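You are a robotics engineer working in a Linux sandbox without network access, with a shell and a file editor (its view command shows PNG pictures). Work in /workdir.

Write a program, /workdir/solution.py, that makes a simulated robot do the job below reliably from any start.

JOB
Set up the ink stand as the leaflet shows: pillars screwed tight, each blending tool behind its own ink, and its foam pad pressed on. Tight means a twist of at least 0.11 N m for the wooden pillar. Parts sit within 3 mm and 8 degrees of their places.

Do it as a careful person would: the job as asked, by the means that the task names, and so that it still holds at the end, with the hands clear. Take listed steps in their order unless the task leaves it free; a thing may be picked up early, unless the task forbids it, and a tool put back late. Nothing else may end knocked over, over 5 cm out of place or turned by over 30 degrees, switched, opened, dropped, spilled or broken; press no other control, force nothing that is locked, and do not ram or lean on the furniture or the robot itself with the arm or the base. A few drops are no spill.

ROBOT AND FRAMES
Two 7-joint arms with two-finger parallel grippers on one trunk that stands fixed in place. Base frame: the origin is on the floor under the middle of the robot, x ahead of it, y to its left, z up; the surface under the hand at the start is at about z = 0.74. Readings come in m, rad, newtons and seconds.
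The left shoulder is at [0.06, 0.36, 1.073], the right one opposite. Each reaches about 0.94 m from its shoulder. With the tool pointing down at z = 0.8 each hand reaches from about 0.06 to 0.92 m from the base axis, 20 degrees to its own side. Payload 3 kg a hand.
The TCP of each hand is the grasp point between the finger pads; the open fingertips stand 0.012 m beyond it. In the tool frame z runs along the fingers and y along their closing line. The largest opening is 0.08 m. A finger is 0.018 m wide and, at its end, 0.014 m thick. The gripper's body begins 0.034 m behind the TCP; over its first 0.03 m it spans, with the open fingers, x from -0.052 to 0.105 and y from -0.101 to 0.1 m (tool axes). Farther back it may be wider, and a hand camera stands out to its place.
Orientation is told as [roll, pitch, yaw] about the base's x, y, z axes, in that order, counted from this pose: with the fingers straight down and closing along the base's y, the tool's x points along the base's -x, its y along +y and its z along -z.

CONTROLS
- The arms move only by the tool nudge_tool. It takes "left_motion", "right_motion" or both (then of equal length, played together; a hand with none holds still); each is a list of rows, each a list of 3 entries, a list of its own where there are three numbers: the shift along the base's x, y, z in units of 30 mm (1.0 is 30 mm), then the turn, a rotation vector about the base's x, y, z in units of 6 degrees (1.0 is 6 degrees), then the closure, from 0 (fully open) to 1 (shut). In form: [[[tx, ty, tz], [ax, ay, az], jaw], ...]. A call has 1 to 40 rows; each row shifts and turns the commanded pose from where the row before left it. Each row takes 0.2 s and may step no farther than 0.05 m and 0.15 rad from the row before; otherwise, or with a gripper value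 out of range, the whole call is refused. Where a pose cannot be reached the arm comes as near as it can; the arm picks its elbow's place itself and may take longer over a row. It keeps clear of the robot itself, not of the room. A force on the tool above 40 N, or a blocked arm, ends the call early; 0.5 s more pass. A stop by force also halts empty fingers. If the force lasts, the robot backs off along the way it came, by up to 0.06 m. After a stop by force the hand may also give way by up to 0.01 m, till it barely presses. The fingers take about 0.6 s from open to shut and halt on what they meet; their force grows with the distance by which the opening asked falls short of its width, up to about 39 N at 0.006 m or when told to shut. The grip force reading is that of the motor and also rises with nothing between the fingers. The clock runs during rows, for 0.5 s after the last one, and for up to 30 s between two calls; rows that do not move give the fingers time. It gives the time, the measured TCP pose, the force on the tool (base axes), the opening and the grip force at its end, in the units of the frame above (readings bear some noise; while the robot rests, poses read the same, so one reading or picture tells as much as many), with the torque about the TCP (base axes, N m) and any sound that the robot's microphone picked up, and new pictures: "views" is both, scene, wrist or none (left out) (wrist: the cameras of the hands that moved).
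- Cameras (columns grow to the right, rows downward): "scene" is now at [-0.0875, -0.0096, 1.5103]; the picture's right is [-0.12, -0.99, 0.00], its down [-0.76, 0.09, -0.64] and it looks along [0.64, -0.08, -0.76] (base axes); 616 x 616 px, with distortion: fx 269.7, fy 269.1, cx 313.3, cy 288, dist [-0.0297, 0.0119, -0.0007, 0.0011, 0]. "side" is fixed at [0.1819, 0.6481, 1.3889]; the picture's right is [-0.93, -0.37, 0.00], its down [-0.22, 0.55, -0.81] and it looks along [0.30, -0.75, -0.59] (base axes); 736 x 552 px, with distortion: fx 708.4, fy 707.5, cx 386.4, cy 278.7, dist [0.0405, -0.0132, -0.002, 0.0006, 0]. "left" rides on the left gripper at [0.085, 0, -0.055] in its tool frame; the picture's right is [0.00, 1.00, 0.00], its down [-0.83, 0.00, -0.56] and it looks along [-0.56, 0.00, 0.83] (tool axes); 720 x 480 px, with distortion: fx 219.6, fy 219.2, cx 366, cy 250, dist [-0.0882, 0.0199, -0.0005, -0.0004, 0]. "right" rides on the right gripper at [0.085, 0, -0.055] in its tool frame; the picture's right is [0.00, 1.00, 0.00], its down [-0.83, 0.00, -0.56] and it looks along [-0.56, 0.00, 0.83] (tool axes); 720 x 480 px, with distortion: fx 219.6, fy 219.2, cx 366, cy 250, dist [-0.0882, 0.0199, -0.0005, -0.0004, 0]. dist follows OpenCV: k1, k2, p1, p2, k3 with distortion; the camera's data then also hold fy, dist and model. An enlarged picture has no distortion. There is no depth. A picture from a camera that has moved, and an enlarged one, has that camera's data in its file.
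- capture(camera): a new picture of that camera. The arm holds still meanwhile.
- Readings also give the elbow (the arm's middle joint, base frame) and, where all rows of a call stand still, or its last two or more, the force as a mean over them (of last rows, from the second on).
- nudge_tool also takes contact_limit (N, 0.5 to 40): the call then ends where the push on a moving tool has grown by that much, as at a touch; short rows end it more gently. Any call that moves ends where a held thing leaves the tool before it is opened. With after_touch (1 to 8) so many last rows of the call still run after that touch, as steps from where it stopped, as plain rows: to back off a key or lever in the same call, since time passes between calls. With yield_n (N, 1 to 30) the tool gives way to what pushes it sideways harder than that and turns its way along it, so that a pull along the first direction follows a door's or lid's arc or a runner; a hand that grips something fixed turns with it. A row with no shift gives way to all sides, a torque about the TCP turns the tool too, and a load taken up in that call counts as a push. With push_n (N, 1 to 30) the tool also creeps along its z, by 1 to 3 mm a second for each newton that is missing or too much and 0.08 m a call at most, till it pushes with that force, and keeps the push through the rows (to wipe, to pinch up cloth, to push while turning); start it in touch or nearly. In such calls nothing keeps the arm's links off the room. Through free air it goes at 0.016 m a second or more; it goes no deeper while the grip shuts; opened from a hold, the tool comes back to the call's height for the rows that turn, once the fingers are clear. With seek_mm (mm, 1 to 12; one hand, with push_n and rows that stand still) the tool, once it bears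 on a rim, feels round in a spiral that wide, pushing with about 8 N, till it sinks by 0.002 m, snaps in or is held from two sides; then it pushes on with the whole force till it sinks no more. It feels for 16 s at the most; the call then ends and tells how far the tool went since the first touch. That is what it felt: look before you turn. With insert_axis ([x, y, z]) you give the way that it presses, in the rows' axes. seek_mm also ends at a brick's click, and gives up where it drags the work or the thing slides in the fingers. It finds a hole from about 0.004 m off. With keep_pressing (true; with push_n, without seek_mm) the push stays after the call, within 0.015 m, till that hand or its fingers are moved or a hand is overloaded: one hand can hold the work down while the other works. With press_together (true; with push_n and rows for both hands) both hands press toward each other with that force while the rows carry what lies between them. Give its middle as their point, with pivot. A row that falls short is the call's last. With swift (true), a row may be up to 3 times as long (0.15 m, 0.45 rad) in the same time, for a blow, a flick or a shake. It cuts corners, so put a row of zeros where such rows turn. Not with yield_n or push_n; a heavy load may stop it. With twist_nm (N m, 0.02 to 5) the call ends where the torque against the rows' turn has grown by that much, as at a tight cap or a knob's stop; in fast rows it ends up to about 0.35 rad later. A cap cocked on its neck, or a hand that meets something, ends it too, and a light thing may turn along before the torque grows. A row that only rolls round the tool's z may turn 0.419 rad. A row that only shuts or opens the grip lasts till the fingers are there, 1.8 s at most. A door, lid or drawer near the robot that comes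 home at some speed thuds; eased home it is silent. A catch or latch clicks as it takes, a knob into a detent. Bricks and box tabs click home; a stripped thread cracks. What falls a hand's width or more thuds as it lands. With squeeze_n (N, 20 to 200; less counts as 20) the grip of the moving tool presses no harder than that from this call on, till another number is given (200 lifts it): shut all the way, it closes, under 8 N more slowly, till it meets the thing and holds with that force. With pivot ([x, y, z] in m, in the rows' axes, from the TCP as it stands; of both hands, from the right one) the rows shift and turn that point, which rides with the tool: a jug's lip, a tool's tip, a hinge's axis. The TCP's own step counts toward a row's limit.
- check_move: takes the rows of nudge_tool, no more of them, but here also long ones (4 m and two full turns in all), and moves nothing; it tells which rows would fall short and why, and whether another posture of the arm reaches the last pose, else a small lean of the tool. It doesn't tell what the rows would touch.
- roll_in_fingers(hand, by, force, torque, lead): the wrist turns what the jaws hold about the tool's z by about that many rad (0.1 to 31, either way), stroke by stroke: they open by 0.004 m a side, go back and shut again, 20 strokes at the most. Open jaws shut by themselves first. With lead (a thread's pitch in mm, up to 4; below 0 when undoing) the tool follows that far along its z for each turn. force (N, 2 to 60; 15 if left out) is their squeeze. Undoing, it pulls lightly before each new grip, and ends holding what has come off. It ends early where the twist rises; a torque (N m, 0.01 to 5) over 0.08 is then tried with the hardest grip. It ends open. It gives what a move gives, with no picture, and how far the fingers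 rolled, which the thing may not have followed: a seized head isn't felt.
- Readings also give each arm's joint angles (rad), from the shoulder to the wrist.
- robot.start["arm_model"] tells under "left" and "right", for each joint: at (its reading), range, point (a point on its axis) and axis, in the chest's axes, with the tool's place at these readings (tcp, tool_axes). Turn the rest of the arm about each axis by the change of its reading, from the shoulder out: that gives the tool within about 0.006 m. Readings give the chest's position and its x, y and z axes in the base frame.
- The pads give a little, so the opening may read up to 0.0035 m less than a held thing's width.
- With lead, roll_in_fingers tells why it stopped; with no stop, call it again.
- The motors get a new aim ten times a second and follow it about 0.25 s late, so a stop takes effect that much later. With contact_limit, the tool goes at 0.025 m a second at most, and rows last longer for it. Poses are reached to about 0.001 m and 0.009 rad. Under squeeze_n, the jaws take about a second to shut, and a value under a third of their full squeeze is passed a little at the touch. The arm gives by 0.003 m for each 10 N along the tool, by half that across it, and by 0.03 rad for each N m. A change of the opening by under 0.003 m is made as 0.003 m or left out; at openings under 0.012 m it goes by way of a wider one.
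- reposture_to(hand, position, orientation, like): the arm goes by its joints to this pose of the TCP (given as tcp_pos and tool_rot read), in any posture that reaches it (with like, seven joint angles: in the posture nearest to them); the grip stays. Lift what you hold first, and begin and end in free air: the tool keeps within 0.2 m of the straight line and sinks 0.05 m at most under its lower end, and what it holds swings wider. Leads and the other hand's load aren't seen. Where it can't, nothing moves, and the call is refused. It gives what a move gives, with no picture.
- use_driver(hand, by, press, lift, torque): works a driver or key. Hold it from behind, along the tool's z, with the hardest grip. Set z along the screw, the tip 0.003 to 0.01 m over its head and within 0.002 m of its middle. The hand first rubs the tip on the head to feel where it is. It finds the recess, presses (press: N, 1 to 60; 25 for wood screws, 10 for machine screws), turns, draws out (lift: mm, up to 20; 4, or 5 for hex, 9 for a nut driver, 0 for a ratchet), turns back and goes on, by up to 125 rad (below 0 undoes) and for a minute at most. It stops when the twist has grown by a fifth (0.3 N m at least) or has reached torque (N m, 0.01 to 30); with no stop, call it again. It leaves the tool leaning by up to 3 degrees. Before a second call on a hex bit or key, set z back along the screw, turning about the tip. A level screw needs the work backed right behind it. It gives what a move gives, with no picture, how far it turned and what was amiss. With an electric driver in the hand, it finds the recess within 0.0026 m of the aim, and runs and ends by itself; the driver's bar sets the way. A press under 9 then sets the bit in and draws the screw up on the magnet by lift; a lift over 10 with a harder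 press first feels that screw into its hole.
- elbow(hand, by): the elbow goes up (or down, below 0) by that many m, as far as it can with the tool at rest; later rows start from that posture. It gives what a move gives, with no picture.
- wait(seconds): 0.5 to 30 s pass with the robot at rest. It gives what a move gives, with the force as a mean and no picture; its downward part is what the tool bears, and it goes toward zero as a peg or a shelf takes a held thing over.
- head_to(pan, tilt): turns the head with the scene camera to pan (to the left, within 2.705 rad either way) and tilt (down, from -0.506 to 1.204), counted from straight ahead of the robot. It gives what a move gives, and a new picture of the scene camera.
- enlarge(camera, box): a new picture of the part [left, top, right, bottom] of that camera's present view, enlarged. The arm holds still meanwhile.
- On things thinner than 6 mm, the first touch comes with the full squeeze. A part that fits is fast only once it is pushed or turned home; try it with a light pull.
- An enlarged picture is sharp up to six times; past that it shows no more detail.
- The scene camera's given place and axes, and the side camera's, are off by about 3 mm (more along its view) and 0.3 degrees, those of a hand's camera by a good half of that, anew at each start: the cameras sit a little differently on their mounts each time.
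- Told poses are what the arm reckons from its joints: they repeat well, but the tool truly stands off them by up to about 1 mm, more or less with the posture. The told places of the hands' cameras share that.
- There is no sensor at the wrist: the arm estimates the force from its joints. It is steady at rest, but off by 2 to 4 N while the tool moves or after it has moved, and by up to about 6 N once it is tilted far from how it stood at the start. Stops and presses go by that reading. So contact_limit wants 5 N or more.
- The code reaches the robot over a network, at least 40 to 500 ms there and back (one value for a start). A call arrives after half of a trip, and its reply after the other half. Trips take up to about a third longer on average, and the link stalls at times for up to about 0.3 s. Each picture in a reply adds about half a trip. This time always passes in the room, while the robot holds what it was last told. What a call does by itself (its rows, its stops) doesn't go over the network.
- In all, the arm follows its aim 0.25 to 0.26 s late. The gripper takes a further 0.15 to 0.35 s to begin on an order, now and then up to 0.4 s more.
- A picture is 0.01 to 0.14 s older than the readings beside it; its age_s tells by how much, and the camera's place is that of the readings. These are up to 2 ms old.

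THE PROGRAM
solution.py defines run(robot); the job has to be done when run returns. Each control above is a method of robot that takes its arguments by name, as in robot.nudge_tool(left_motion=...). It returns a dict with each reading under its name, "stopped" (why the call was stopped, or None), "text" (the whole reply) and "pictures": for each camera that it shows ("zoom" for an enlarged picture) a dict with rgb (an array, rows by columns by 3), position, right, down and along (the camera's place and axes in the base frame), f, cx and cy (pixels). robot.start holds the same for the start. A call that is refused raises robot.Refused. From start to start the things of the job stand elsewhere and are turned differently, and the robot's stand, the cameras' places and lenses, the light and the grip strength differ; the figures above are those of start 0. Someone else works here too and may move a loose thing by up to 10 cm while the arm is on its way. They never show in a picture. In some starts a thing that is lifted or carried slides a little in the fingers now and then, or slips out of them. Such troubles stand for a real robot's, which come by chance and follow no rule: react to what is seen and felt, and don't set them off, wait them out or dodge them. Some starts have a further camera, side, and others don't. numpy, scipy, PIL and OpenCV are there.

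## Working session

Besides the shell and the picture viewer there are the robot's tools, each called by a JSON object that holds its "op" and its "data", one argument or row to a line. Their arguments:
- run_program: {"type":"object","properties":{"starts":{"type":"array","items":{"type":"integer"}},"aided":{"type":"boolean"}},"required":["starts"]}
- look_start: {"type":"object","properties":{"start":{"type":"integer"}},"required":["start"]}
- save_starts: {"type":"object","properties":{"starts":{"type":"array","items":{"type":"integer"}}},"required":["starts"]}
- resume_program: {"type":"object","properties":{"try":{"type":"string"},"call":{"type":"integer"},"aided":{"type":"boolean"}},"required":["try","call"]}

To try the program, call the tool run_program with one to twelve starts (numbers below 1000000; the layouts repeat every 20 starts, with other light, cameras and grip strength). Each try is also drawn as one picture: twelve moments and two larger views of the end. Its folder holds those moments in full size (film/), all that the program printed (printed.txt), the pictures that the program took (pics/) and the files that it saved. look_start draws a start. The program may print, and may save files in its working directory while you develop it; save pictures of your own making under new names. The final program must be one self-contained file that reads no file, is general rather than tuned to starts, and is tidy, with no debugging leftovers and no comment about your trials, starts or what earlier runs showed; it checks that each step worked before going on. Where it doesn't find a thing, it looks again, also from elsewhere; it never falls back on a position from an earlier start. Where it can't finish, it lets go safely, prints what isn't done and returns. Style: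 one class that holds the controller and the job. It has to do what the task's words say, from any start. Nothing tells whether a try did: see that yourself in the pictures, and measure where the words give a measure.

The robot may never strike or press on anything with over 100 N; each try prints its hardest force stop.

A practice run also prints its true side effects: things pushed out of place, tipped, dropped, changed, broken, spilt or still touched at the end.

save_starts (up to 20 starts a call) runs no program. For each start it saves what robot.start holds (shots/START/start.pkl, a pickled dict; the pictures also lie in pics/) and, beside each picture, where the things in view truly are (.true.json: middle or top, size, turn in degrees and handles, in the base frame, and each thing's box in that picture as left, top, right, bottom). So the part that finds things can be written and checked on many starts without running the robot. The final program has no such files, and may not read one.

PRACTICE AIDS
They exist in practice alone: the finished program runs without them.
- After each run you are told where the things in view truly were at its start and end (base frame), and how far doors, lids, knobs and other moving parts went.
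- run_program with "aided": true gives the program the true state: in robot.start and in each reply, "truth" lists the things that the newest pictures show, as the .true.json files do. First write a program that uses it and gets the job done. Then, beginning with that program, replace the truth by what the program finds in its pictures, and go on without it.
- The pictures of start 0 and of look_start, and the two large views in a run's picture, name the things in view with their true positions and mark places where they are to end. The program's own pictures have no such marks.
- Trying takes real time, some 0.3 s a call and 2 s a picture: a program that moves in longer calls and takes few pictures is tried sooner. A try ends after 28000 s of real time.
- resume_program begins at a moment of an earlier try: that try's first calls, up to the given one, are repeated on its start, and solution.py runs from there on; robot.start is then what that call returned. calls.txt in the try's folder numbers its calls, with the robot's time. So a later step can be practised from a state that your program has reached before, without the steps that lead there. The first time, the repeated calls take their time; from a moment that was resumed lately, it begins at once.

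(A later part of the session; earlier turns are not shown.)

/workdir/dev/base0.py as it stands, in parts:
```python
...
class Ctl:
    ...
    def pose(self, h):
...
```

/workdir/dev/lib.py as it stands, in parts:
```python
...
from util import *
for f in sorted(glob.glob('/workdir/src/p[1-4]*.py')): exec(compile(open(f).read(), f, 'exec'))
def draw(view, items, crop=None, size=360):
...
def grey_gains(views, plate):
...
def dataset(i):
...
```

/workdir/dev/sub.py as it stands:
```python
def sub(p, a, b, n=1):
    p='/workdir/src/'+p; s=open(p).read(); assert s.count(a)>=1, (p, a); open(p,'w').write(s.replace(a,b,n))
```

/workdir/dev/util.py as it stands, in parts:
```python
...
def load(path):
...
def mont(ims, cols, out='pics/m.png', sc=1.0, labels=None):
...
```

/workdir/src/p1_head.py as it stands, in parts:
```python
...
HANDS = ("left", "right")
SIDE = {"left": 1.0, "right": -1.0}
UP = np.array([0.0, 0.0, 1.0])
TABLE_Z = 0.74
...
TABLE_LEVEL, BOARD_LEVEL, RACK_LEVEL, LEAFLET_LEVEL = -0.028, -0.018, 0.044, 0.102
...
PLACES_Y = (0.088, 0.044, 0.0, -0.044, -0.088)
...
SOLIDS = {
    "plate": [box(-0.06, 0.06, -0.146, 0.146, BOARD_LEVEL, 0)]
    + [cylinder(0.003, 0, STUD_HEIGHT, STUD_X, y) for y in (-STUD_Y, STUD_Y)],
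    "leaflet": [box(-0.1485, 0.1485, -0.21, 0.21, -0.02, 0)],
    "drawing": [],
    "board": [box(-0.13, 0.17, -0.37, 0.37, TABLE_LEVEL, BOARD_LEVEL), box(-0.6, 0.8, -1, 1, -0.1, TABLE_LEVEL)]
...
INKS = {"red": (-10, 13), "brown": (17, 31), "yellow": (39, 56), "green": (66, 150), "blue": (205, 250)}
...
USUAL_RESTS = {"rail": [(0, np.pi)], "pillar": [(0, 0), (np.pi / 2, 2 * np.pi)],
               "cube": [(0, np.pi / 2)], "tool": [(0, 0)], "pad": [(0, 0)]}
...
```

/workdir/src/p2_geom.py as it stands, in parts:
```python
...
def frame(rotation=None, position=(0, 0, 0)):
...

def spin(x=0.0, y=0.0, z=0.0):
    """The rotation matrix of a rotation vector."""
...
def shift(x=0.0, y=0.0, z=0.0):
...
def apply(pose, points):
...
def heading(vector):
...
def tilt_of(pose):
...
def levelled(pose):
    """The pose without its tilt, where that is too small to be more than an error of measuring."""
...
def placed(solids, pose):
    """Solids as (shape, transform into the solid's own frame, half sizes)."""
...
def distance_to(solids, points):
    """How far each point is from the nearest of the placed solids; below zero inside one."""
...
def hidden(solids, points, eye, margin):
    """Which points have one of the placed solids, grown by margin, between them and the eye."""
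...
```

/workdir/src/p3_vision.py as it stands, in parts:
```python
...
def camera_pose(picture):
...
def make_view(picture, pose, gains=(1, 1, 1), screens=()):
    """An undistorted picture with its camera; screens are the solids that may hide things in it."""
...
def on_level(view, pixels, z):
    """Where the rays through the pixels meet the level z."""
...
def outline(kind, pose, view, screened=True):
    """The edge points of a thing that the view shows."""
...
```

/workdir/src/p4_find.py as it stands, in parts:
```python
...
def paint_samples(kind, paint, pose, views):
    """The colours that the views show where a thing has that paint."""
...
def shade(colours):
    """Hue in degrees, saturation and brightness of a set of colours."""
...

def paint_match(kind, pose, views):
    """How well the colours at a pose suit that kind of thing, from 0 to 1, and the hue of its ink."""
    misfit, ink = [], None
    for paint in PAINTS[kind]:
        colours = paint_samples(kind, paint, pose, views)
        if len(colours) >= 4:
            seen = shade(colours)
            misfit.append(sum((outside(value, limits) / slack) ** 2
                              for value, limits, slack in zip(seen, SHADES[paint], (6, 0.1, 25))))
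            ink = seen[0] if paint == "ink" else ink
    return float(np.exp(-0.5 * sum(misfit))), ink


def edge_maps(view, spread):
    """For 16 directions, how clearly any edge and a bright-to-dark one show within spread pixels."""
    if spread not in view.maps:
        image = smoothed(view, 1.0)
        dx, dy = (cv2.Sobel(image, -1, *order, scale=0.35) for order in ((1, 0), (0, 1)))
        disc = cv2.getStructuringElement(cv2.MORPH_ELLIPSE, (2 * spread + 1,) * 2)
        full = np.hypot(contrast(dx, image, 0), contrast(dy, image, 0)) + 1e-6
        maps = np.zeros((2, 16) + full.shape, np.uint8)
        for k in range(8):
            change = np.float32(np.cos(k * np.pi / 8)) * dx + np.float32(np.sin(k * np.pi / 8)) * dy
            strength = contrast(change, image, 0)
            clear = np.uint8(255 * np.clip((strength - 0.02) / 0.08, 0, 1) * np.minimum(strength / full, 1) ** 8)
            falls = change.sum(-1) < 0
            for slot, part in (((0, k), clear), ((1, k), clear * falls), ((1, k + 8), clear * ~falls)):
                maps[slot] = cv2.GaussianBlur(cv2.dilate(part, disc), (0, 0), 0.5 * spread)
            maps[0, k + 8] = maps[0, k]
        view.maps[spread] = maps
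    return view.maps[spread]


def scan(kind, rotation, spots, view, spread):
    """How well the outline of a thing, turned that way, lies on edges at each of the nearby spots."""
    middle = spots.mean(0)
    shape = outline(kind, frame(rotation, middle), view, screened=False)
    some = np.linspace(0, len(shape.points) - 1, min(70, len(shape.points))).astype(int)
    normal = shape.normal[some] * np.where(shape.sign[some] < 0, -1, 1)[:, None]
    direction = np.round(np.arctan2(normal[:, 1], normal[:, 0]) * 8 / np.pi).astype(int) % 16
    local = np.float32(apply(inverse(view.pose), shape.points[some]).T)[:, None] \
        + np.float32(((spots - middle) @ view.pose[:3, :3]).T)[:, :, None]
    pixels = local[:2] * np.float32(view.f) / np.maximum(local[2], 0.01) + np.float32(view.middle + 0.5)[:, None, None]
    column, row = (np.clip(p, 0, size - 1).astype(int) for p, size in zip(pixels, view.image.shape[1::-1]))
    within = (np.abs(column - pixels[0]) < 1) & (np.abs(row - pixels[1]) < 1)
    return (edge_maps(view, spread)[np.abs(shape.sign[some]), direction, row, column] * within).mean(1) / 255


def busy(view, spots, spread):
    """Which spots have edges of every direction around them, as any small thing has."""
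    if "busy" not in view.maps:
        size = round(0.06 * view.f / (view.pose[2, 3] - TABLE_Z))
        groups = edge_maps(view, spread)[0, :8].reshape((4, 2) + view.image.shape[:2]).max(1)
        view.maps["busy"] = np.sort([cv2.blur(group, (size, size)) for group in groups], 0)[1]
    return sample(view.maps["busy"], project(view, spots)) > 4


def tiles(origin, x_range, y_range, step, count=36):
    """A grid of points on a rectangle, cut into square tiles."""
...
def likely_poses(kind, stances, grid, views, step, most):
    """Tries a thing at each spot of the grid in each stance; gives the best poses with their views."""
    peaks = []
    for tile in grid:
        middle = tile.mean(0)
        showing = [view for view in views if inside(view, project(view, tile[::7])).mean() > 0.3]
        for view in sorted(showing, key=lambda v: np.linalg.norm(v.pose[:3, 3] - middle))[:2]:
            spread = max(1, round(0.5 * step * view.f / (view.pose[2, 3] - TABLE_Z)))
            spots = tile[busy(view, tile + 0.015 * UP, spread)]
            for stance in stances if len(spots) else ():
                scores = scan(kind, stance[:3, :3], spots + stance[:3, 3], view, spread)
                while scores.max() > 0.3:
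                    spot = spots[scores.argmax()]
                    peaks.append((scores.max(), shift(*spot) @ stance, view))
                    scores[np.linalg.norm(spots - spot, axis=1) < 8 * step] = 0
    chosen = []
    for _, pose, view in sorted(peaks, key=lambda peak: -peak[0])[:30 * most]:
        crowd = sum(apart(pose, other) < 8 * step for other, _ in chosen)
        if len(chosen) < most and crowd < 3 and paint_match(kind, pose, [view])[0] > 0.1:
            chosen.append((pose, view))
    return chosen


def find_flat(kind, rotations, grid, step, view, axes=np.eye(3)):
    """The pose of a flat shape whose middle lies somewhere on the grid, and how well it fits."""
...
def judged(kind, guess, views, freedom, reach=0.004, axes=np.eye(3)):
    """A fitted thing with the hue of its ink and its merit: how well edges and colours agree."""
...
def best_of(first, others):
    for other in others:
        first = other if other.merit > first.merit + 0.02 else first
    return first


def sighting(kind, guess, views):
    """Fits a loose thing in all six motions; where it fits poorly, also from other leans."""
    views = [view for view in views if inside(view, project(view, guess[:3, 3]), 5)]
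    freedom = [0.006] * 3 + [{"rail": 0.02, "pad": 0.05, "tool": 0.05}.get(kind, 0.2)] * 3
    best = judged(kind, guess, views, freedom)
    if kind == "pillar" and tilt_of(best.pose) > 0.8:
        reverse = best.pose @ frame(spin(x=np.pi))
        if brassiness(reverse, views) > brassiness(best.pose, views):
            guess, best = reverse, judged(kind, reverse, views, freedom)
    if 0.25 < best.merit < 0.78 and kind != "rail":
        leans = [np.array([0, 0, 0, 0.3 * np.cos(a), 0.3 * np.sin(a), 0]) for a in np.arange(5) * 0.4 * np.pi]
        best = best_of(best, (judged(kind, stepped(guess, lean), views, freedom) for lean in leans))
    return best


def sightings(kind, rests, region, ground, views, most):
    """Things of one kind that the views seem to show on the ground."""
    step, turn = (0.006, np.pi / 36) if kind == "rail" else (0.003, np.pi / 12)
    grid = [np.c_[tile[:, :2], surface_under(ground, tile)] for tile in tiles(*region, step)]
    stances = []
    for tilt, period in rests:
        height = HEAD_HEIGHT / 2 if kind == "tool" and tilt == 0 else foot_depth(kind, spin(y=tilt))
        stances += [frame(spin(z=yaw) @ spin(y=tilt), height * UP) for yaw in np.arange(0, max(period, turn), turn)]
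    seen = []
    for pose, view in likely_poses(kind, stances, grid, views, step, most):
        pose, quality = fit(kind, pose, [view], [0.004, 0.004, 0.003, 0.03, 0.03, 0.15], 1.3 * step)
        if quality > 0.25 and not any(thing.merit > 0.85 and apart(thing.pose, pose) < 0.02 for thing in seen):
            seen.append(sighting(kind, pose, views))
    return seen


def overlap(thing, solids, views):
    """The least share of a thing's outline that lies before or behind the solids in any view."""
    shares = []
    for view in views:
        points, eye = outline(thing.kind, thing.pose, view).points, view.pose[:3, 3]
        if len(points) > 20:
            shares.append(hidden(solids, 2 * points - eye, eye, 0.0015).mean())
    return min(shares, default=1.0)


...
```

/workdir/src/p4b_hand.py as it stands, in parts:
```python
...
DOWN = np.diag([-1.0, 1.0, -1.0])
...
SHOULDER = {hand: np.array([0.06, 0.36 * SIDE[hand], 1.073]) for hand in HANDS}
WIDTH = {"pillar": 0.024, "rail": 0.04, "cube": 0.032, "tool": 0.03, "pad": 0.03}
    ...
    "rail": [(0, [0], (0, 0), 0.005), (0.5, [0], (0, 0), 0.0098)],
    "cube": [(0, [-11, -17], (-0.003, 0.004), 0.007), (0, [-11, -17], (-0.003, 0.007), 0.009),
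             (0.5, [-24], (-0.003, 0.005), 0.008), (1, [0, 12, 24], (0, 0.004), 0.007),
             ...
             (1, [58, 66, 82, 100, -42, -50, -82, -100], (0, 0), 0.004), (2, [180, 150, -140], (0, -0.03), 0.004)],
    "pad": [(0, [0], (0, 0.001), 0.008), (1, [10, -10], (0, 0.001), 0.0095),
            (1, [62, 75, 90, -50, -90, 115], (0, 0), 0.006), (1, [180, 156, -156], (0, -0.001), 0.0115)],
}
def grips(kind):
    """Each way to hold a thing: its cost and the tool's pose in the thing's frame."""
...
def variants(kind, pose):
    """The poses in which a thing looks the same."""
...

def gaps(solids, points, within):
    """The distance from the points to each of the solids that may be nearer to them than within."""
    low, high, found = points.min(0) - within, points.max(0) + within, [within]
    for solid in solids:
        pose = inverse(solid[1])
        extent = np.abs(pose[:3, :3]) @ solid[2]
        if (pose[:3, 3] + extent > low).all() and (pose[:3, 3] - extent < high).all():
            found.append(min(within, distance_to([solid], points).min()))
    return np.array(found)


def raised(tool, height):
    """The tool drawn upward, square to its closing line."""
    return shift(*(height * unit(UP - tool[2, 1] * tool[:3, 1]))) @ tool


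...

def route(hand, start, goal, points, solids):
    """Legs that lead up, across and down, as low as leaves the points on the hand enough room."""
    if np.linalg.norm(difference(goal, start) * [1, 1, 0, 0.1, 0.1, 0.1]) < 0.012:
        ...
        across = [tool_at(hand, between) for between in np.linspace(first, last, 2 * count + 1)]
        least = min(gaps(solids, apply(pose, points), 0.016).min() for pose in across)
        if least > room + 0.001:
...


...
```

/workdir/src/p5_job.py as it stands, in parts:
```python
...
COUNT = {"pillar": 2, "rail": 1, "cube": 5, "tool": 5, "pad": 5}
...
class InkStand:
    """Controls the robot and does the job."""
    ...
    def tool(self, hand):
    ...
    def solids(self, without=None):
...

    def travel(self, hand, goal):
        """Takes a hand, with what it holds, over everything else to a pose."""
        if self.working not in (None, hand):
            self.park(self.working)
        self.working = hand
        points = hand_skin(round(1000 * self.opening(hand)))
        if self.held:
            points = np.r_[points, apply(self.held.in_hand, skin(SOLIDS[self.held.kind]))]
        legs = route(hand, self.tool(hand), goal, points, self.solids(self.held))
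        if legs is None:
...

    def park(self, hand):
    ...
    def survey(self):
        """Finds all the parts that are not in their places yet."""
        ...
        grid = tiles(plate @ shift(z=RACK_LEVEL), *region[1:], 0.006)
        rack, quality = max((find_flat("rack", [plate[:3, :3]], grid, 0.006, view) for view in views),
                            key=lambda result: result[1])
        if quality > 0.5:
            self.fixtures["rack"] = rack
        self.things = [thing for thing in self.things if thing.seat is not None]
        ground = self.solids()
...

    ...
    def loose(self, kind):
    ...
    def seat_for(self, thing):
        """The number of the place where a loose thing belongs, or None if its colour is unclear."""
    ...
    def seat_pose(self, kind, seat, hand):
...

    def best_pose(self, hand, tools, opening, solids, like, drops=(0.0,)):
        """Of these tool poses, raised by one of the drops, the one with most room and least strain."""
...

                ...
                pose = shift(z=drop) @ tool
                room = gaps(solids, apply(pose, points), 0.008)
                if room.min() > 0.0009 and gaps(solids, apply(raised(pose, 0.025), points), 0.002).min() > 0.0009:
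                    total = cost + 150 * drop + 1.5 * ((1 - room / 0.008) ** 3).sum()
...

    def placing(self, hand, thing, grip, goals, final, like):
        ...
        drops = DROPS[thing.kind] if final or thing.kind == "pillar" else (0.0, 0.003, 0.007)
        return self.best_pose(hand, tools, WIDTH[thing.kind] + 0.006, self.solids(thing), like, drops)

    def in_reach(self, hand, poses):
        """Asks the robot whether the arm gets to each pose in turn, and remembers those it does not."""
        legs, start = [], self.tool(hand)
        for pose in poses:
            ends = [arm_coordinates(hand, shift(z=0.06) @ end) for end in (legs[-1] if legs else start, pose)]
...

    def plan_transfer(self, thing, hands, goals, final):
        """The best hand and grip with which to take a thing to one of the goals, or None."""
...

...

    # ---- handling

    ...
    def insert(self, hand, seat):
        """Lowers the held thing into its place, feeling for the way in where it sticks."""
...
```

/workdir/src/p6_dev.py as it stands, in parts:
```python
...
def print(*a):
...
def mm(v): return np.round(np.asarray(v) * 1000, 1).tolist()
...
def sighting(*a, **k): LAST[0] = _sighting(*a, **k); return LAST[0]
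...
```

```bash
cd /workdir
PYTHONPATH=dev python - <<'E'
from sub import sub
import re
def between(p, a, b, new):
    p='/workdir/src/'+p; s=open(p).read(); i=s.index(a); j=s.index(b,i+1); open(p,'w').write(s[:i]+new+s[j:])
open('dev/sub.py','a').write('''def between(p, a, b, new):
    p='/workdir/src/'+p; s=open(p).read(); i=s.index(a); j=s.index(b,i+1); open(p,'w').write(s[:i]+new+s[j:])
''')
between('p4b_hand.py','def gaps(','def raised(','''def gauge(solids):
    """A function that gives the gaps between some points and those solids that are nearer than within."""
    poses = inverse([into for _, into, _ in solids])
    extents = np.einsum("nij,nj->ni", np.abs(poses[:, :3, :3]), [half for _, _, half in solids])

    def gaps(points, within):
        low, high, found = poses[:, :3, 3] - extents - within, poses[:, :3, 3] + extents + within, [within]
        for k in np.flatnonzero(((high > points.min(0)) & (low < points.max(0))).all(1)):
            near = points[points[:, 2] < high[k, 2]]
            near = near[((near > low[k]) & (near < high[k])).all(1)]
            if len(near):
                found.append(min(within, distance_to(solids[k:k + 1], near).min()))
        return np.array(found)

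    return gaps


''')
sub('p4b_hand.py','def route(hand, start, goal, points, solids):','def route(hand, start, goal, points, gaps):')
sub('p4b_hand.py','gaps(solids, apply(pose, points), 0.016)','gaps(apply(pose, points), 0.016)')
sub('p4b_hand.py','''(1, [10, -10], (0, 0.001), 0.0095),
''','''(1, [10, -10], (0, 0.001), 0.0085),
            (1.5, [20], (-0.003, 0.001), 0.0098), (1.5, [-20], (0.003, 0.001), 0.0098),
            (2, [32], (-0.004, 0.001), 0.0115), (2, [-32], (0.004, 0.001), 0.0115),
''')
sub('p4b_hand.py','''(0, [-11, -17], (-0.003, 0.004), 0.007), (0, [-11, -17], (-0.003, 0.007), 0.009),''','''(0, [-11, -17], (-0.003, 0.004), 0.007), (0, [-11, -17], (-0.003, 0.007), 0.009),''')
sub('p4_find.py','first.merit + 0.02','first.merit + 0.05')
sub('p5_job.py','points, self.solids(self.held))','points, gauge(self.solids(self.held)))')
sub('p5_job.py','def best_pose(self, hand, tools, opening, solids, like','def best_pose(self, hand, tools, opening, gaps, like')
sub('p5_job.py','gaps(solids, apply(pose, points), 0.008)','gaps(apply(pose, points), 0.008)')
sub('p5_job.py','gaps(solids, apply(raised','gaps(apply(raised')
sub('p5_job.py','WIDTH[thing.kind] + 0.006, self.solids(thing), like, drops)','WIDTH[thing.kind] + 0.006, gauge(self.solids(thing)), like, drops)')
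between('p5_job.py','    def plan_transfer(','    # ---- handling','''    def pickings(self, thing, solids):
        """The ways to take a thing from among the solids, the easiest first."""
        poses, gaps, ways = variants(thing.kind, levelled(thing.pose)), gauge(solids), []
        for hand, (cost, grip) in itertools.product(HANDS, grips(thing.kind)):
            cost += 4 * np.linalg.norm(thing.pose[:3, 3] - SHOULDER[hand]) + 0.7 * (hand != self.working)
            tools = [pose @ grip for pose in poses]
            effort, pick, opening = min(((*self.best_pose(hand, tools, opening, gaps, self.tool(hand)), opening)
                                         for opening in WIDTH[thing.kind] + np.array([0.012, 0.006])),
                                        key=lambda option: option[0])
            if pick is not None:
                ways.append(SimpleNamespace(cost=cost + effort, hand=hand, grip=grip, opening=opening, pick=pick))
        return sorted(ways, key=lambda way: way.cost)

    def transfer(self, thing, ways, goals, final):
        """The best of the ways to take a thing with which it can be put at one of the goals, or None."""
        best, least = None, np.inf
        for way in ways:
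            if way.cost < least and not (final and thing.kind == "pillar" and way.grip[2, 2] > -0.99):
                effort, place = self.placing(way.hand, thing, way.grip, goals, final, way.pick)
                if way.cost + effort < least:
                    best, least = SimpleNamespace(**vars(way), place=place, goals=goals, final=final), way.cost + effort
        return best

    def plan(self, thing):
        """How to take a thing to its place or, where no grip allows that, to a stopover."""
        seat = self.seat_for(thing)
        for _ in range(8 if seat is not None else 0):
            goal, ways = self.seat_pose(thing.kind, seat, "right"), self.pickings(thing, self.solids())
            stopovers = self.stopovers(thing, (goal[:3, 3] + thing.pose[:3, 3]) / 2)
            plan = self.transfer(thing, ways, [goal], True) \\
                or next(filter(None, (self.transfer(thing, ways, goals, False) for goals in stopovers)), None)
            if plan is None or self.in_reach(plan.hand, [plan.pick, plan.place]):
                return plan
        return None

''')
sub('p5_job.py','''        legs, start = [], self.tool(hand)
''','''        self.use(hand)
        legs, start = [], self.tool(hand)
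''')
sub('p5_job.py','''        if self.working not in (None, hand):
            self.park(self.working)
        self.working = hand
''','''        self.use(hand)
''')
sub('p5_job.py','''    def travel(self''','''    def use(self, hand):
        """Only one hand at a time works over the table."""
        if self.working not in (None, hand):
            self.park(self.working)
        self.working = hand

    def travel(self''')
E
cat dev/t_find.py
```

```text
import sys,time; sys.path.insert(0,'dev')
from lib import *
from multiprocessing import Pool
cv2.setNumThreads(1)
def job(i):
    V,T,PL,log=dataset(i); t=time.time(); P=PL['right']
    views=[V[k] for k in V if k.startswith('over') or k in('cal_right_0',)]
    ground=placed([box(-1,1,-1,1,-.1,TABLE_LEVEL),box(-.13,.17,-.37,.37,TABLE_LEVEL,BOARD_LEVEL),SOLIDS['plate'][0],box(.038,.152,.203,.357,BOARD_LEVEL,.043)],P)
    for v in views: v.screens=ground[2:]
    grid=(P,(-.22,.28),(-.58,.58)); seen=[]; ts=[]
    for kind,n in (('rail',1),('pillar',2),('cube',5),('tool',5),('pad',5)):
        seen+=sightings(kind,RESTS[kind][:2 if kind=='pillar' else 1],grid,ground,views,4*n+6); ts.append(round(time.time()-t,1))
    out=f'{i} {ts[-1]}'; ch=distinct(seen,views)
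    for kind in RESTS:
        L=[s for s in ch if s.kind==kind]; N={'rail':1,'pillar':2}.get(kind,5); errs=[]
        inks=name_inks([s.hue for s in L[:N]]) if N==5 else ['']*N
        for s,ink in zip(L[:N],inks):
            if kind=='pillar': continue
            errs.append(min([np.linalg.norm(s.pose[:3,3]-t['centre']-UP*.0265*(kind=='tool')) for n,t in T.items() if kind in n and str(ink) in n],default=9))
        out+=f' | {kind} '+(f'{L[N-1].merit:.2f}' if len(L)>=N else 'MISS')+(f'>{L[N].merit:.2f}' if len(L)>N else '')+(f' {max(errs)*1000:.0f}mm' if errs else '')
    ims=[]
    for kind in RESTS:
        N={'rail':1,'pillar':2}.get(kind,5)
        for k,s in enumerate([s for s in ch if s.kind==kind]):
            if (k<N and s.merit<.72) or (k>=N and s.merit>.55):
                v=min(views,key=lambda v:apart(v.pose,s.pose)+9*(not inside(v,project(v,s.pose[:3,3]),10))); im=draw(v,[(kind,s.pose)],(s.pose[:3,3],.05),150); cv2.putText(im,f'{i} {kind}{k} {s.merit:.2f}',(2,12),0,.45,(0,0,255),1); ims.append(im)
    return out,ims
A=[]
with Pool(2) as p:
    for o,ims in p.imap(job,map(int,sys.argv[1:])): print(o); A+=ims
mont(A,10)
```

```bash
cd /workdir && sed -i 's#p\[1-4\]\*.py#p[1-5]*.py#' dev/lib.py && cat > dev/t_find.py <<'E'
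"""offline survey of the recorded layouts; saves data/N/world.pkl"""
import sys,time; sys.path.insert(0,'/workdir/dev')
from lib import *
from multiprocessing import Pool
cv2.setNumThreads(1)
def job(i):
    V,T,PL,log=dataset(i); t=time.time(); P=PL['right']
    s=InkStand(SimpleNamespace(start=dict(pictures={}))); s.plates=PL
    p=log['leaflet']; view=make_view(p,camera_pose(p)); view=make_view(p,camera_pose(p),grey_gains([view],P))
    leaflet,q=find_flat("leaflet",[P[:3,:3]@spin(z=a)@spin(y=-np.pi/3) for a in np.linspace(-.4,.4,17)],tiles(P@shift(z=LEAFLET_LEVEL),(.15,.5),(-.35,.35),.01),.01,view)
    s.fixtures=dict(plate=P,board=P,leaflet=leaflet)
    s.overviews=lambda h:[V[k] for k in V if k.startswith('over_'+h) or k=='cal_right_0' and h=='right']
    s.survey(); out=f'{i} {time.time()-t:.0f}s leaflet {q:.2f} rack {"rack" in s.fixtures}'
    for kind in COUNT:
        L=s.loose(kind); errs=[min([np.linalg.norm(x.pose[:3,3]-t['centre']-UP*.0265*(kind=='tool')) for n,t in T.items() if kind in n],default=0) for x in L]
        out+=f' | {kind} {len(L)} {L[-1].merit:.2f} {max(errs)*1000:.0f}mm'
    pickle.dump((s.fixtures,s.things,T),open(f'/workdir/data/{i}/world.pkl','wb'))
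    return out
with Pool(2) as p:
    for o in p.imap(job,map(int,sys.argv[1:])): print(o)
E
OMP_NUM_THREADS=1 python dev/t_find.py $(seq 0 19)
```

```text
0 29s leaflet 0.71 rack True | pillar 2 0.95 0mm | rail 1 0.95 1mm | cube 5 0.81 2mm | tool 5 0.90 2mm | pad 5 0.87 3mm
1 26s leaflet 0.58 rack True | pillar 2 0.89 0mm | rail 1 0.86 3mm | cube 5 0.88 2mm | tool 5 0.93 2mm | pad 5 0.87 2mm
2 32s leaflet 0.82 rack True | pillar 2 0.91 0mm | rail 1 0.86 1mm | cube 5 0.80 2mm | tool 5 0.89 2mm | pad 5 0.86 2mm
3 30s leaflet 0.67 rack True | pillar 2 0.88 0mm | rail 1 0.87 1mm | cube 5 0.77 3mm | tool 5 0.77 4mm | pad 5 0.84 2mm
4 33s leaflet 0.91 rack True | pillar 2 0.76 0mm | rail 1 0.85 2mm | cube 5 0.84 3mm | tool 5 0.87 2mm | pad 5 0.86 2mm
5 32s leaflet 0.86 rack True | pillar 2 0.91 0mm | rail 1 0.94 1mm | cube 5 0.85 3mm | tool 5 0.89 1mm | pad 5 0.85 3mm
6 32s leaflet 0.61 rack True | pillar 2 0.72 0mm | rail 1 0.95 1mm | cube 5 0.89 1mm | tool 5 0.91 2mm | pad 5 0.85 2mm
7 31s leaflet 0.50 rack True | pillar 2 0.91 0mm | rail 1 0.68 87mm | cube 5 0.82 1mm | tool 5 0.86 4mm | pad 5 0.85 2mm
8 29s leaflet 0.77 rack True | pillar 1 0.89 0mm | rail 1 0.88 1mm | cube 5 0.80 3mm | tool 5 0.90 1mm | pad 5 0.89 3mm
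9 29s leaflet 0.74 rack True | pillar 2 0.92 0mm | rail 1 0.91 1mm | cube 5 0.86 2mm | tool 5 0.92 2mm | pad 5 0.90 3mm
10 32s leaflet 0.85 rack True | pillar 2 0.85 0mm | rail 1 0.69 4mm | cube 5 0.81 2mm | tool 5 0.90 2mm | pad 5 0.84 3mm
11 45s leaflet 0.85 rack True | pillar 2 0.94 0mm | rail 1 0.95 1mm | cube 5 0.86 2mm | tool 5 0.58 124mm | pad 2 0.87 1mm
12 32s leaflet 0.88 rack True | pillar 2 0.92 0mm | rail 1 0.92 0mm | cube 5 0.84 2mm | tool 5 0.88 2mm | pad 5 0.85 3mm
13 31s leaflet 0.88 rack True | pillar 2 0.91 0mm | rail 1 0.86 1mm | cube 5 0.90 2mm | tool 5 0.87 2mm | pad 5 0.82 2mm
14 27s leaflet 0.59 rack True | pillar 2 0.92 0mm | rail 1 0.88 1mm | cube 5 0.87 2mm | tool 5 0.87 2mm | pad 5 0.84 4mm
15 27s leaflet 0.75 rack True | pillar 2 0.94 0mm | rail 1 0.90 1mm | cube 5 0.83 2mm | tool 5 0.81 4mm | pad 5 0.82 3mm
16 48s leaflet 0.71 rack True | pillar 2 0.94 0mm | rail 1 0.94 1mm | cube 5 0.70 5mm | tool 5 0.85 2mm | pad 5 0.85 3mm
17 33s leaflet 0.79 rack True | pillar 2 0.87 0mm | rail 1 0.88 1mm | cube 5 0.73 5mm | tool 5 0.90 2mm | pad 5 0.88 3mm
18 32s leaflet 0.68 rack True | pillar 2 0.94 0mm | rail 1 0.95 1mm | cube 5 0.85 1mm | tool 5 0.87 3mm | pad 5 0.87 2mm
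19 31s leaflet 0.54 rack True | pillar 2 0.89 0mm | rail 1 0.90 1mm | cube 5 0.82 3mm | tool 5 0.88 2mm | pad 5 0.89 3mm
```

```bash
cd /workdir && cat > /tmp/t.py <<'E'
import sys; sys.path.insert(0,'/workdir/dev')
from lib import *
ims=[]
for i,ks in ((7,['over_right_0','over_left_0']),(8,['over_right_0','over_right_1']),(11,['over_left_0','over_left_1'])):
    V,T,PL,log=dataset(i); fx,things,_=pickle.load(open(f'/workdir/data/{i}/world.pkl','rb'))
    print(i,{k:(inverse(fx['plate'])@p)[:3,3].round(3).tolist() for k,p in fx.items()}, np.degrees(heading(fx['leaflet'][:3,0])))
    for k in ks: ims.append(draw(V[k],[(t.kind,t.pose) for t in things]+[(k,p) for k,p in fx.items() if k!='board']))
mont(ims,2,sc=.8)
E
OMP_NUM_THREADS=1 python /tmp/t.py
```

```text
7 {'plate': [0.0, 0.0, 0.0], 'board': [0.0, 0.0, 0.0], 'leaflet': [0.305, 0.04, 0.102], 'rack': [0.094, 0.281, 0.046]} -5.315317570271609
8 {'plate': [0.0, 0.0, 0.0], 'board': [0.0, 0.0, 0.0], 'leaflet': [0.3, -0.128, 0.102], 'rack': [0.093, 0.28, 0.046]} 1.4562415849947092
11 {'plate': [0.0, 0.0, 0.0], 'board': [0.0, 0.0, 0.0], 'leaflet': [0.299, -0.151, 0.102], 'rack': [-0.196, -0.276, 0.044]} -10.509776403676414
```

View /workdir/pics/m.png

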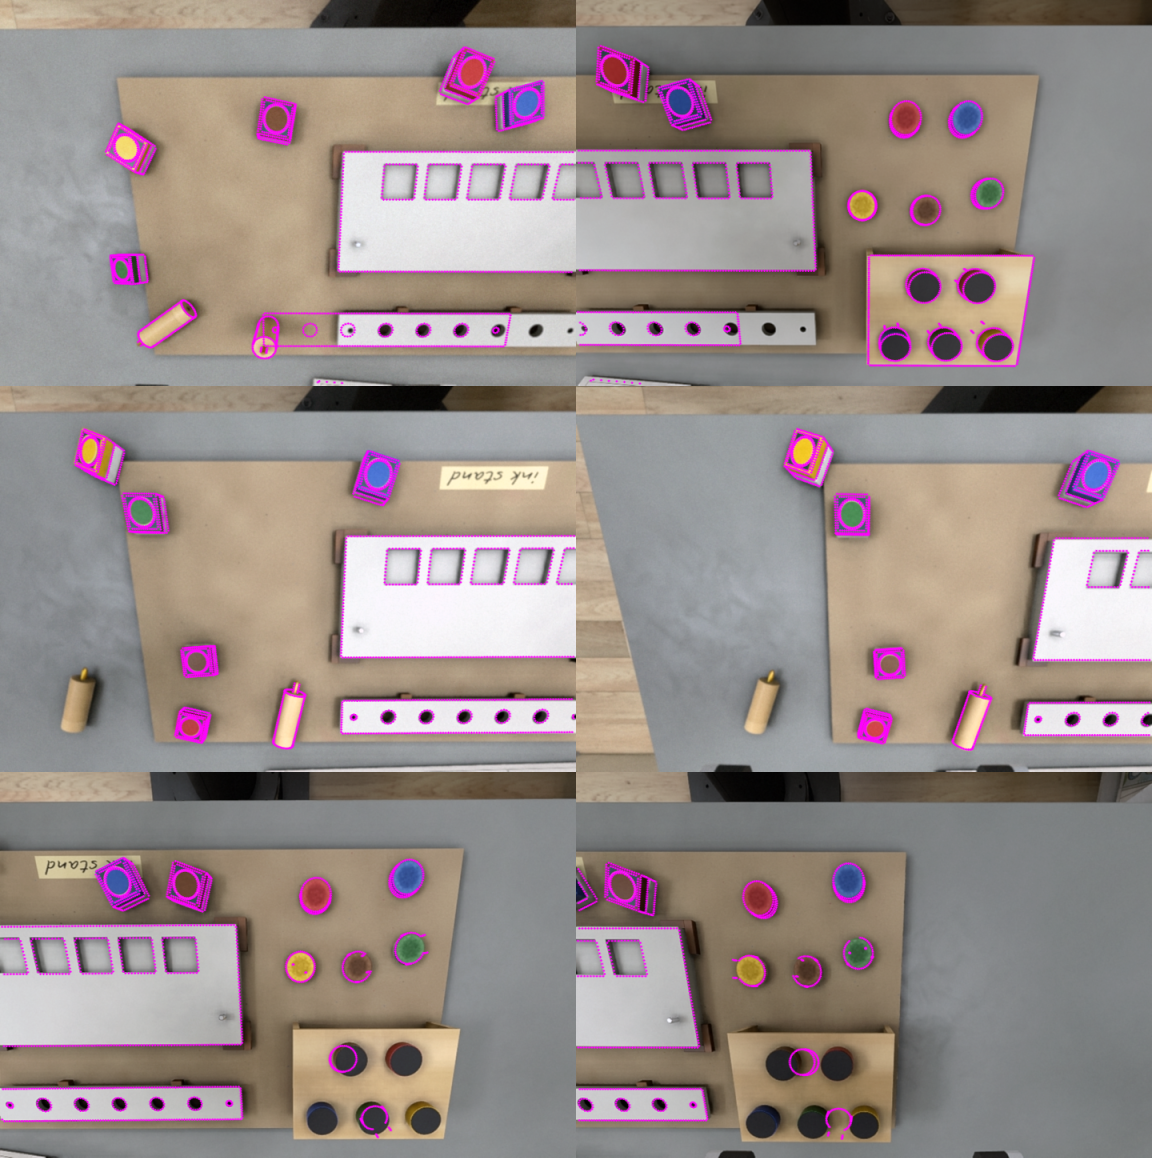

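```bash
cd /workdir && cat > /tmp/t.py <<'E'
import sys; sys.path.insert(0,'/workdir/dev')
from lib import *
V,T,PL,log=dataset(8); P=PL['right']
views=[V[k] for k in V if k.startswith('over')]
c=on_level(V['over_right_0'],[79/.8,(703-386)/.8],.752); print(c)
g=frame(spin(z=np.pi)@spin(y=np.pi/2),c); r=sighting('pillar',g,views); print(r.merit, r.pose[:3,3])
for v in views[:4]:
    for p in ('wood','brass'):
        cs=paint_samples('pillar',p,r.pose,[v]); 
        if len(cs): print(p,len(cs),shade(cs))
    print(scan('pillar',r.pose[:3,:3],r.pose[None,:3,3],v,2), busy(v,r.pose[None,:3,3],2))
ground=placed(SOLIDS['board']+SOLIDS['plate'],P)
for s in sightings('pillar',USUAL_RESTS['pillar'],(P,(-.22,.28),(-.6,.6)),ground,views,14): print(round(s.merit,2),s.pose[:3,3],s.pose[:3,2])
E
OMP_NUM_THREADS=1 python /tmp/t.py
```

```text
[ 0.542  -0.4824  0.752 ]
0.0 [ 0.5433 -0.4821  0.7522]
wood 33 (np.float32(34.39229), np.float32(0.3368409), np.float32(163.10725))
brass 20 (np.float32(205.46997), np.float32(0.039120138), np.float32(135.17789))
[0.4571] [ True]
wood 31 (np.float32(34.53666), np.float32(0.36452013), np.float32(208.79266))
brass 16 (np.float32(207.1402), np.float32(0.049962584), np.float32(158.11209))
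[0.4513] [ True]
[0.] [ True]
[0.] [ True]
0.19 [0.4074 0.1787 0.7848] [ 0.0111 -0.0059  0.9999]
0.19 [0.4074 0.1787 0.7849] [ 0.0096 -0.0056  0.9999]
0.9 [ 0.558  -0.2331  0.7633] [-0.9753  0.2206 -0.0066]
0.39 [0.4072 0.2318 0.7818] [ 0.0259 -0.0834  0.9962]
0.06 [0.4067 0.2471 0.7762] [0.0146 0.06   0.9981]
0.36 [0.406  0.1751 0.7843] [-0.0185 -0.0376  0.9991]
0.06 [0.4075 0.2475 0.7797] [0.016  0.0653 0.9977]
0.04 [ 0.3097 -0.0333  0.759 ] [-0.008   0.9992 -0.0398]
0.22 [ 0.4853 -0.3339  0.7833] [-0.065  -0.0221  0.9976]
0.1 [ 0.5361 -0.229   0.7824] [ 0.0159 -0.0513  0.9986]
0.03 [ 0.3086 -0.0121  0.7553] [ 0.019  -0.9985  0.052 ]
0.06 [ 0.3131 -0.0506  0.7638] [-0.0174  0.999  -0.04  ]
```

```bash
cd /workdir && PYTHONPATH=dev python - <<'E'
from sub import *
F='p4_find.py'
sub(F,'def paint_match(kind, pose, views):','def paint_match(kind, pose, views, skip=None):')
sub(F,'''        if len(colours) >= 4:
            seen = shade''','''        if len(colours) >= 4 and paint != skip:
            seen = shade''')
sub(F,'paint_match(kind, pose, [view])[0] > 0.1','paint_match(kind, pose, [view], "brass")[0] > 0.2')
sub(F,'''def edge_maps(view, spread):
    """For 16 directions, how clearly any edge and a bright-to-dark one show within spread pixels."""
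''','''def edge_maps(view, step):
    """For 16 directions, how clearly any edge and a bright-to-dark one show within half a step."""
    spread = max(1, round(0.5 * step * view.f / (view.pose[2, 3] - TABLE_Z)))
''')
sub(F,'def scan(kind, rotation, spots, view, spread):','def scan(kind, rotation, spots, view, step):')
sub(F,'(edge_maps(view, spread)[np','(edge_maps(view, step)[np')
sub(F,'def busy(view, spots, spread):','def busy(view, spots, step):')
sub(F,'edge_maps(view, spread)[0, :8]','edge_maps(view, step)[0, :8]')
sub(F,'''            spread = max(1, round(0.5 * step * view.f / (view.pose[2, 3] - TABLE_Z)))
            spots = tile[busy(view, tile + 0.015 * UP, spread)]''','''            spots = tile[busy(view, tile + 0.015 * UP, step)]''')
sub(F,'spots + stance[:3, 3], view, spread)','spots + stance[:3, 3], view, step)')
sub(F,'''    if 0.25 < best.merit < 0.78 and kind != "rail":
''','''    if kind == "rail":
        slid = [best.pose @ shift(y=y) for y in PLACES_Y if y]
        best = best_of(best, (judged(kind, pose, views, freedom) for pose in slid))
    elif 0.25 < best.merit < 0.78:
''')
sub(F,'''def sightings(''','''def triangulated(kind, pose, view, views):
    """The pose, slid along the view's line of sight to where the other views show the thing too."""
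    ray = view.pose[:3, 3] - pose[:3, 3]
    rises = np.linspace(-0.024, 0.024, 25)
    spots = pose[:3, 3] + rises[:, None] * ray / ray[2]
    scores = sum(scan(kind, pose[:3, :3], spots, other, 0.003) for other in views)
    return frame(pose[:3, :3], spots[np.argmax(scores - 6 * np.abs(rises))])


def sightings(''')
sub(F,'seen.append(sighting(kind, pose, views))','seen.append(sighting(kind, triangulated(kind, pose, view, views), views))')
sub('p5_job.py','''        rack, quality = max((find_flat("rack", [plate[:3, :3]], grid, 0.006, view) for view in views),
                            key=lambda result: result[1])
        if quality > 0.5:
            self.fixtures["rack"] = rack
''','''        guesses = [self.fixtures["rack"]] if "rack" in self.fixtures else []
        guesses = guesses or [pose for pose, _ in likely_poses("rack", [frame(plate[:3, :3])], grid, views, 0.006, 12)]
        racks = [judged("rack", guess, views, [0.01, 0.01, 0.001, 0.002, 0.002, 0.1], 0.007) for guess in guesses]
        rack = max(racks, key=lambda thing: thing.merit, default=None)
        if rack and rack.merit > 0.5:
            self.fixtures["rack"] = rack.pose
''')
E
OMP_NUM_THREADS=1 python dev/t_find.py $(seq 0 19) | sed 's/leaflet ....//; s/ 0mm//'
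```

```text
0 36s  rack True | pillar 2 0.95 | rail 1 0.95 1mm | cube 5 0.83 1mm | tool 5 0.90 2mm | pad 5 0.87 3mm
1 33s  rack True | pillar 2 0.89 | rail 1 0.87 2mm | cube 5 0.88 2mm | tool 5 0.94 2mm | pad 5 0.87 2mm
2 39s  rack True | pillar 2 0.91 | rail 1 0.87 1mm | cube 5 0.80 2mm | tool 5 0.89 2mm | pad 5 0.86 2mm
3 35s  rack True | pillar 2 0.89 | rail 1 0.89 1mm | cube 5 0.84 3mm | tool 5 0.74 4mm | pad 5 0.84 2mm
4 39s  rack True | pillar 2 0.85 | rail 1 0.89 2mm | cube 5 0.84 3mm | tool 5 0.87 2mm | pad 5 0.86 2mm
5 37s  rack True | pillar 2 0.91 | rail 1 0.95 2mm | cube 5 0.85 3mm | tool 5 0.89 1mm | pad 5 0.85 3mm
6 35s  rack True | pillar 2 0.96 | rail 1 0.97 1mm | cube 5 0.89 1mm | tool 5 0.91 1mm | pad 5 0.85 2mm
7 34s  rack True | pillar 2 0.91 | rail 1 0.90 2mm | cube 5 0.82 1mm | tool 5 0.86 4mm | pad 5 0.85 2mm
8 34s  rack True | pillar 2 0.82 | rail 1 0.90 1mm | cube 5 0.80 3mm | tool 5 0.90 1mm | pad 5 0.89 3mm
9 34s  rack True | pillar 2 0.92 | rail 1 0.92 1mm | cube 5 0.83 2mm | tool 5 0.92 2mm | pad 5 0.90 3mm
10 39s  rack True | pillar 2 0.85 | rail 1 0.82 3mm | cube 5 0.81 1mm | tool 5 0.90 2mm | pad 5 0.84 3mm
11 36s  rack True | pillar 2 0.94 | rail 1 0.95 1mm | cube 5 0.86 2mm | tool 5 0.85 1mm | pad 5 0.87 3mm
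12 38s  rack True | pillar 2 0.93 | rail 1 0.93 1mm | cube 5 0.84 2mm | tool 5 0.88 2mm | pad 5 0.85 3mm
13 38s  rack True | pillar 2 0.91 | rail 1 0.92 1mm | cube 5 0.90 2mm | tool 5 0.87 2mm | pad 5 0.82 2mm
14 33s  rack True | pillar 2 0.92 | rail 1 0.92 1mm | cube 5 0.88 2mm | tool 5 0.88 2mm | pad 5 0.84 4mm
15 34s  rack True | pillar 2 0.94 | rail 1 0.91 1mm | cube 5 0.84 2mm | tool 5 0.81 4mm | pad 5 0.82 3mm
16 35s  rack True | pillar 2 0.94 | rail 1 0.94 1mm | cube 5 0.91 2mm | tool 5 0.85 2mm | pad 5 0.85 3mm
17 36s  rack True | pillar 2 0.89 | rail 1 0.93 2mm | cube 5 0.84 2mm | tool 5 0.90 2mm | pad 5 0.88 3mm
18 36s  rack True | pillar 2 0.95 | rail 1 0.97 171mm | cube 5 0.87 1mm | tool 5 0.87 3mm | pad 5 0.87 2mm
19 36s  rack True | pillar 2 0.89 | rail 1 0.91 1mm | cube 5 0.82 3mm | tool 5 0.90 1mm | pad 5 0.89 3mm
```

```bash
cd /workdir && cat > /tmp/t.py <<'E'
import sys; sys.path.insert(0,'/workdir/dev')
from lib import *
fx,things,T=pickle.load(open(f'/workdir/data/18/world.pkl','rb'))
for t in things:
    if t.kind=='rail': print((inverse(fx['plate'])@t.pose))
E
OMP_NUM_THREADS=1 python /tmp/t.py
```

```text
[[ 1.     -0.0008  0.0075 -0.0401]
 [ 0.0009  0.9999 -0.0156  0.0002]
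 [-0.0075  0.0156  0.9998 -0.0083]
 [ 0.      0.      0.      1.    ]]
```

```bash
cd /workdir && PYTHONPATH=dev python - <<'E'
from sub import *
sub('p4_find.py','''        points, eye = outline(thing.kind, thing.pose, view).points, view.pose[:3, 3]
        if len(points) > 20:
            shares.append(hidden(solids, 2 * points - eye, eye, 0.0015).mean())''','''        shape, eye = outline(thing.kind, thing.pose, view), view.pose[:3, 3]
        if len(shape.points) > 0.4 * shape.whole:
            shares.append(hidden(solids, 2 * shape.points - eye, eye, 0.0015).mean())''')
E
OMP_NUM_THREADS=1 python dev/t_find.py 18 3
cat > dev/t_plan.py <<'E'
"""kinematic dry run of the planner on recorded layouts"""
import sys,time; sys.path.insert(0,'/workdir/dev')
from lib import *
from multiprocessing import Pool
class Dry(InkStand):
    def __init__(s,i):
        super().__init__(SimpleNamespace(start=dict(pictures={})))
        s.fixtures,s.things,T=pickle.load(open(f'/workdir/data/{i}/world.pkl','rb')); s.plates=dict.fromkeys(HANDS,s.fixtures['plate']); s.order='brown blue green red yellow'.split()
        for t in s.things:
            if t.kind in('cube','tool','pad'):
                n=min((n for n in T if t.kind in n),key=lambda n:np.linalg.norm(T[n]['centre'][:2]-t.pose[:2,3])); t.hue=np.mean(INKS[n.split()[0]])
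        s.tools={h:frame(DOWN,(.42,.52*SIDE[h],1.08)) for h in HANDS}; s.asked=[]
    def tool(s,h): return s.tools[h]
    def in_reach(s,h,poses): s.working=h; s.asked.append((h,poses)); return True
    def do(s,t,p):
        s.tools[p.hand]=p.place
        if p.final: t.seat=s.seat_for(t); t.pose=s.seat_pose(t.kind,t.seat,p.hand)
        else: t.pose=p.place@inverse(p.grip)
def job(i):
    s=Dry(i); t0=time.time(); out=[]
    for kind in COUNT:
        out.append('|')
        for _ in range(12):
            if not s.loose(kind): break
            for t in sorted(s.loose(kind),key=lambda t:(tilt_of(t.pose)>.8,kind=='cube' and s.seat_for(t)%2)):
                p=s.plan(t)
                if p: break
            else:
                for t in s.loose(kind): out.append(f'FAIL{(inverse(s.fixtures["plate"])@t.pose)[:3,3].round(3).tolist()}'); t.seat=s.seat_for(t); t.pose=s.seat_pose(t.kind,t.seat,'left')
                break
            lean=np.degrees(np.arccos(-p.pick[2,2])); out.append(f'{p.hand[0]}{p.cost:.0f}'+('' if p.final else 's')+(f'/{lean:.0f}' if lean>18 else '')); s.do(t,p)
    pickle.dump(s.asked,open(f'/tmp/asked{i}.pkl','wb'))
    return f'{i} {s.fixtures["plate"][:2,3].round(2)} {time.time()-t0:.0f}s '+' '.join(out)
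if __name__=='__main__':
    with Pool(2) as p:
        for o in p.imap(job,map(int,sys.argv[1:])): print(o)
E
OMP_NUM_THREADS=1 python dev/t_plan.py $(seq 0 19)
```

```text
18 35s leaflet 0.68 rack True | pillar 2 0.95 0mm | rail 1 0.95 1mm | cube 5 0.87 1mm | tool 5 0.87 3mm | pad 5 0.87 2mm
3 35s leaflet 0.67 rack True | pillar 2 0.89 0mm | rail 1 0.89 1mm | cube 5 0.84 3mm | tool 5 0.74 4mm | pad 5 0.84 2mm
0 [ 0.53 -0.08] 8s | r6s/35 r3 r3s/21 r3 | r3 | r2 r3 r3 r2 r2/25 | l4 l3 l3 l3 l3 | l3 l5/20 l3 l3 FAIL[-0.02, 0.33, -0.014]
1 [ 0.53 -0.03] 7s | r5s/34 r3 r4s r3 | r3 | r3 r3 r3 r2 r4 | l4 l3 l3 l3 l4 | l3 l3 l3 l3 l2
2 [0.57 0.02] 6s | r4 r3 | r4 | r3 r3 r3 r2 r2 | l4 l4 l3 l3 l4 | l3 l3 l3 l3 l3
3 [0.53 0.02] 7s | r3 r5s r3 | r3 | r3 r4 r3 r3 r3/33 | FAIL[0.125, 0.279, 0.049] FAIL[0.065, 0.254, 0.049] FAIL[0.066, 0.304, 0.049] FAIL[0.127, 0.33, 0.048] FAIL[0.126, 0.228, 0.049] | l4 l3 l3 FAIL[-0.011, 0.339, -0.014] FAIL[-0.099, 0.251, -0.014]
4 [0.42 0.02] 8s | r4s r3 r7s/19 r2 | r3 | r2 r2 r3 r2 r3 | l4 l3 l3 l3 FAIL[0.126, 0.278, 0.05] | l2 l2 l3 l3 l2
5 [ 0.58 -0.08] 6s | r4 r5s/20 r3 | r3 | r2 r3 r3 r4/32 r3 | l4 l3 l4 l4 l4 | l3 l3 l3 l3 l3
6 [ 0.47 -0.08] 7s | r4s/32 r3 r4s r3 | r3 | r2 r2 r3 r2 r3 | l4 l3 l3 l3 l3 | l3 l3 l5 l3 l3
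7 [ 0.43 -0.08] 9s | r3 r3s r2 | r3 | r2 r3/34 r2 r2 r2 | l4 l3 FAIL[0.125, 0.28, 0.049] FAIL[0.125, 0.23, 0.049] FAIL[0.126, 0.331, 0.049] | l3 l4 l5 l3 l3
8 [ 0.42 -0.03] 8s | r4s r3 r3s r2 | r3 | r2 r3/19 r2/33 r3 r2 | l4 l3 l3 l3 l3 | l2 l3 l3 l2 l3
9 [0.52 0.02] 7s | r3 r3 | r3 | r2 r3 r3/33 r3 r3 | l4 l3 l3 l3 l3 | l3 l3 l3 FAIL[-0.091, 0.239, -0.015] FAIL[-0.021, 0.329, -0.015]
10 [ 0.57 -0.03] 7s | r5s r3 r5s r3 | r3 | r2 r3 r3 r3 r4 | l4 l4 l3 l3 l4 | l3 l4 FAIL[-0.019, 0.331, -0.015] FAIL[-0.09, 0.3, -0.014] FAIL[-0.104, 0.229, -0.015]
11 [ 0.53 -0.03] 6s | r3 r5s r4s r3 | r3 | r2 r3 r3 r3 r3 | l5 l3 l3 l3 l3 | l3 l2 l3 l3 l2
12 [ 0.53 -0.08] 6s | r4s r3 r5s r3 | r3 | r2 r3 r3 r2 r3 | l4 l3 l3 l3 l4 | l3 l2 l3 l3 l3
13 [ 0.43 -0.03] 7s | r5s/35 r3 r4s r3 | r3 | r2 r2 r2 r3 r2 | l4 l3 l3 l3 l3 | l2 l3 l3 l2 l3
14 [0.57 0.07] 5s | r4 r3 | l4 | r3 r3 r3 r3 r3 | l4 l3 l4 l3 l4 | l3 l3 l3 l2 l3
15 [0.42 0.02] 7s | r4s/20 r3 r3s r2 | r3 | r2 r2 r3 r2 r3/24 | FAIL[0.065, 0.255, 0.049] FAIL[0.125, 0.281, 0.049] FAIL[0.065, 0.306, 0.049] FAIL[0.126, 0.23, 0.049] FAIL[0.126, 0.332, 0.048] | l3 l2 l5/20 l2 l3
16 [ 0.43 -0.08] 8s | r3 r4s/41 r2 | r3 | r2 r3 r3 r2 l5 | l3 l3 l3 l3 FAIL[0.126, 0.331, 0.05] | l2 l3 l3 l3 l2
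17 [ 0.58 -0.03] 8s | r5s r3 r4s r3 | r3 | r3 r4/31 r3 r3 r3 | l4 l3 l4 l3 l4 | l3 l3 l3 l3 FAIL[-0.02, 0.33, -0.015]
18 [ 0.42 -0.08] 9s | r3s r2 r3s r3 | r3 | r2 r2 r3/31 r3 r2 | l4 l3 l3 l3 l3 | l3 l3 l3 FAIL[-0.021, 0.33, -0.015] FAIL[-0.091, 0.239, -0.014]
19 [ 0.43 -0.03] 9s | r3 r3s r3 | r3 | r4 r2 r2 r3/33 r2 | l4 l3 l3 l3 l3 | l4 l5 l3 l2 FAIL[-0.007, 0.347, -0.014]/workdir/dev/t_plan.py:31: RuntimeWarning: invalid value encountered in arccos
  lean=np.degrees(np.arccos(-p.pick[2,2])); out.append(f'{p.hand[0]}{p.cost:.0f}'+('' if p.final else 's')+(f'/{lean:.0f}' if lean>18 else '')); s.do(t,p)
/workdir/dev/t_plan.py:31: RuntimeWarning: invalid value encountered in arccos
  lean=np.degrees(np.arccos(-p.pick[2,2])); out.append(f'{p.hand[0]}{p.cost:.0f}'+('' if p.final else 's')+(f'/{lean:.0f}' if lean>18 else '')); s.do(t,p)
```

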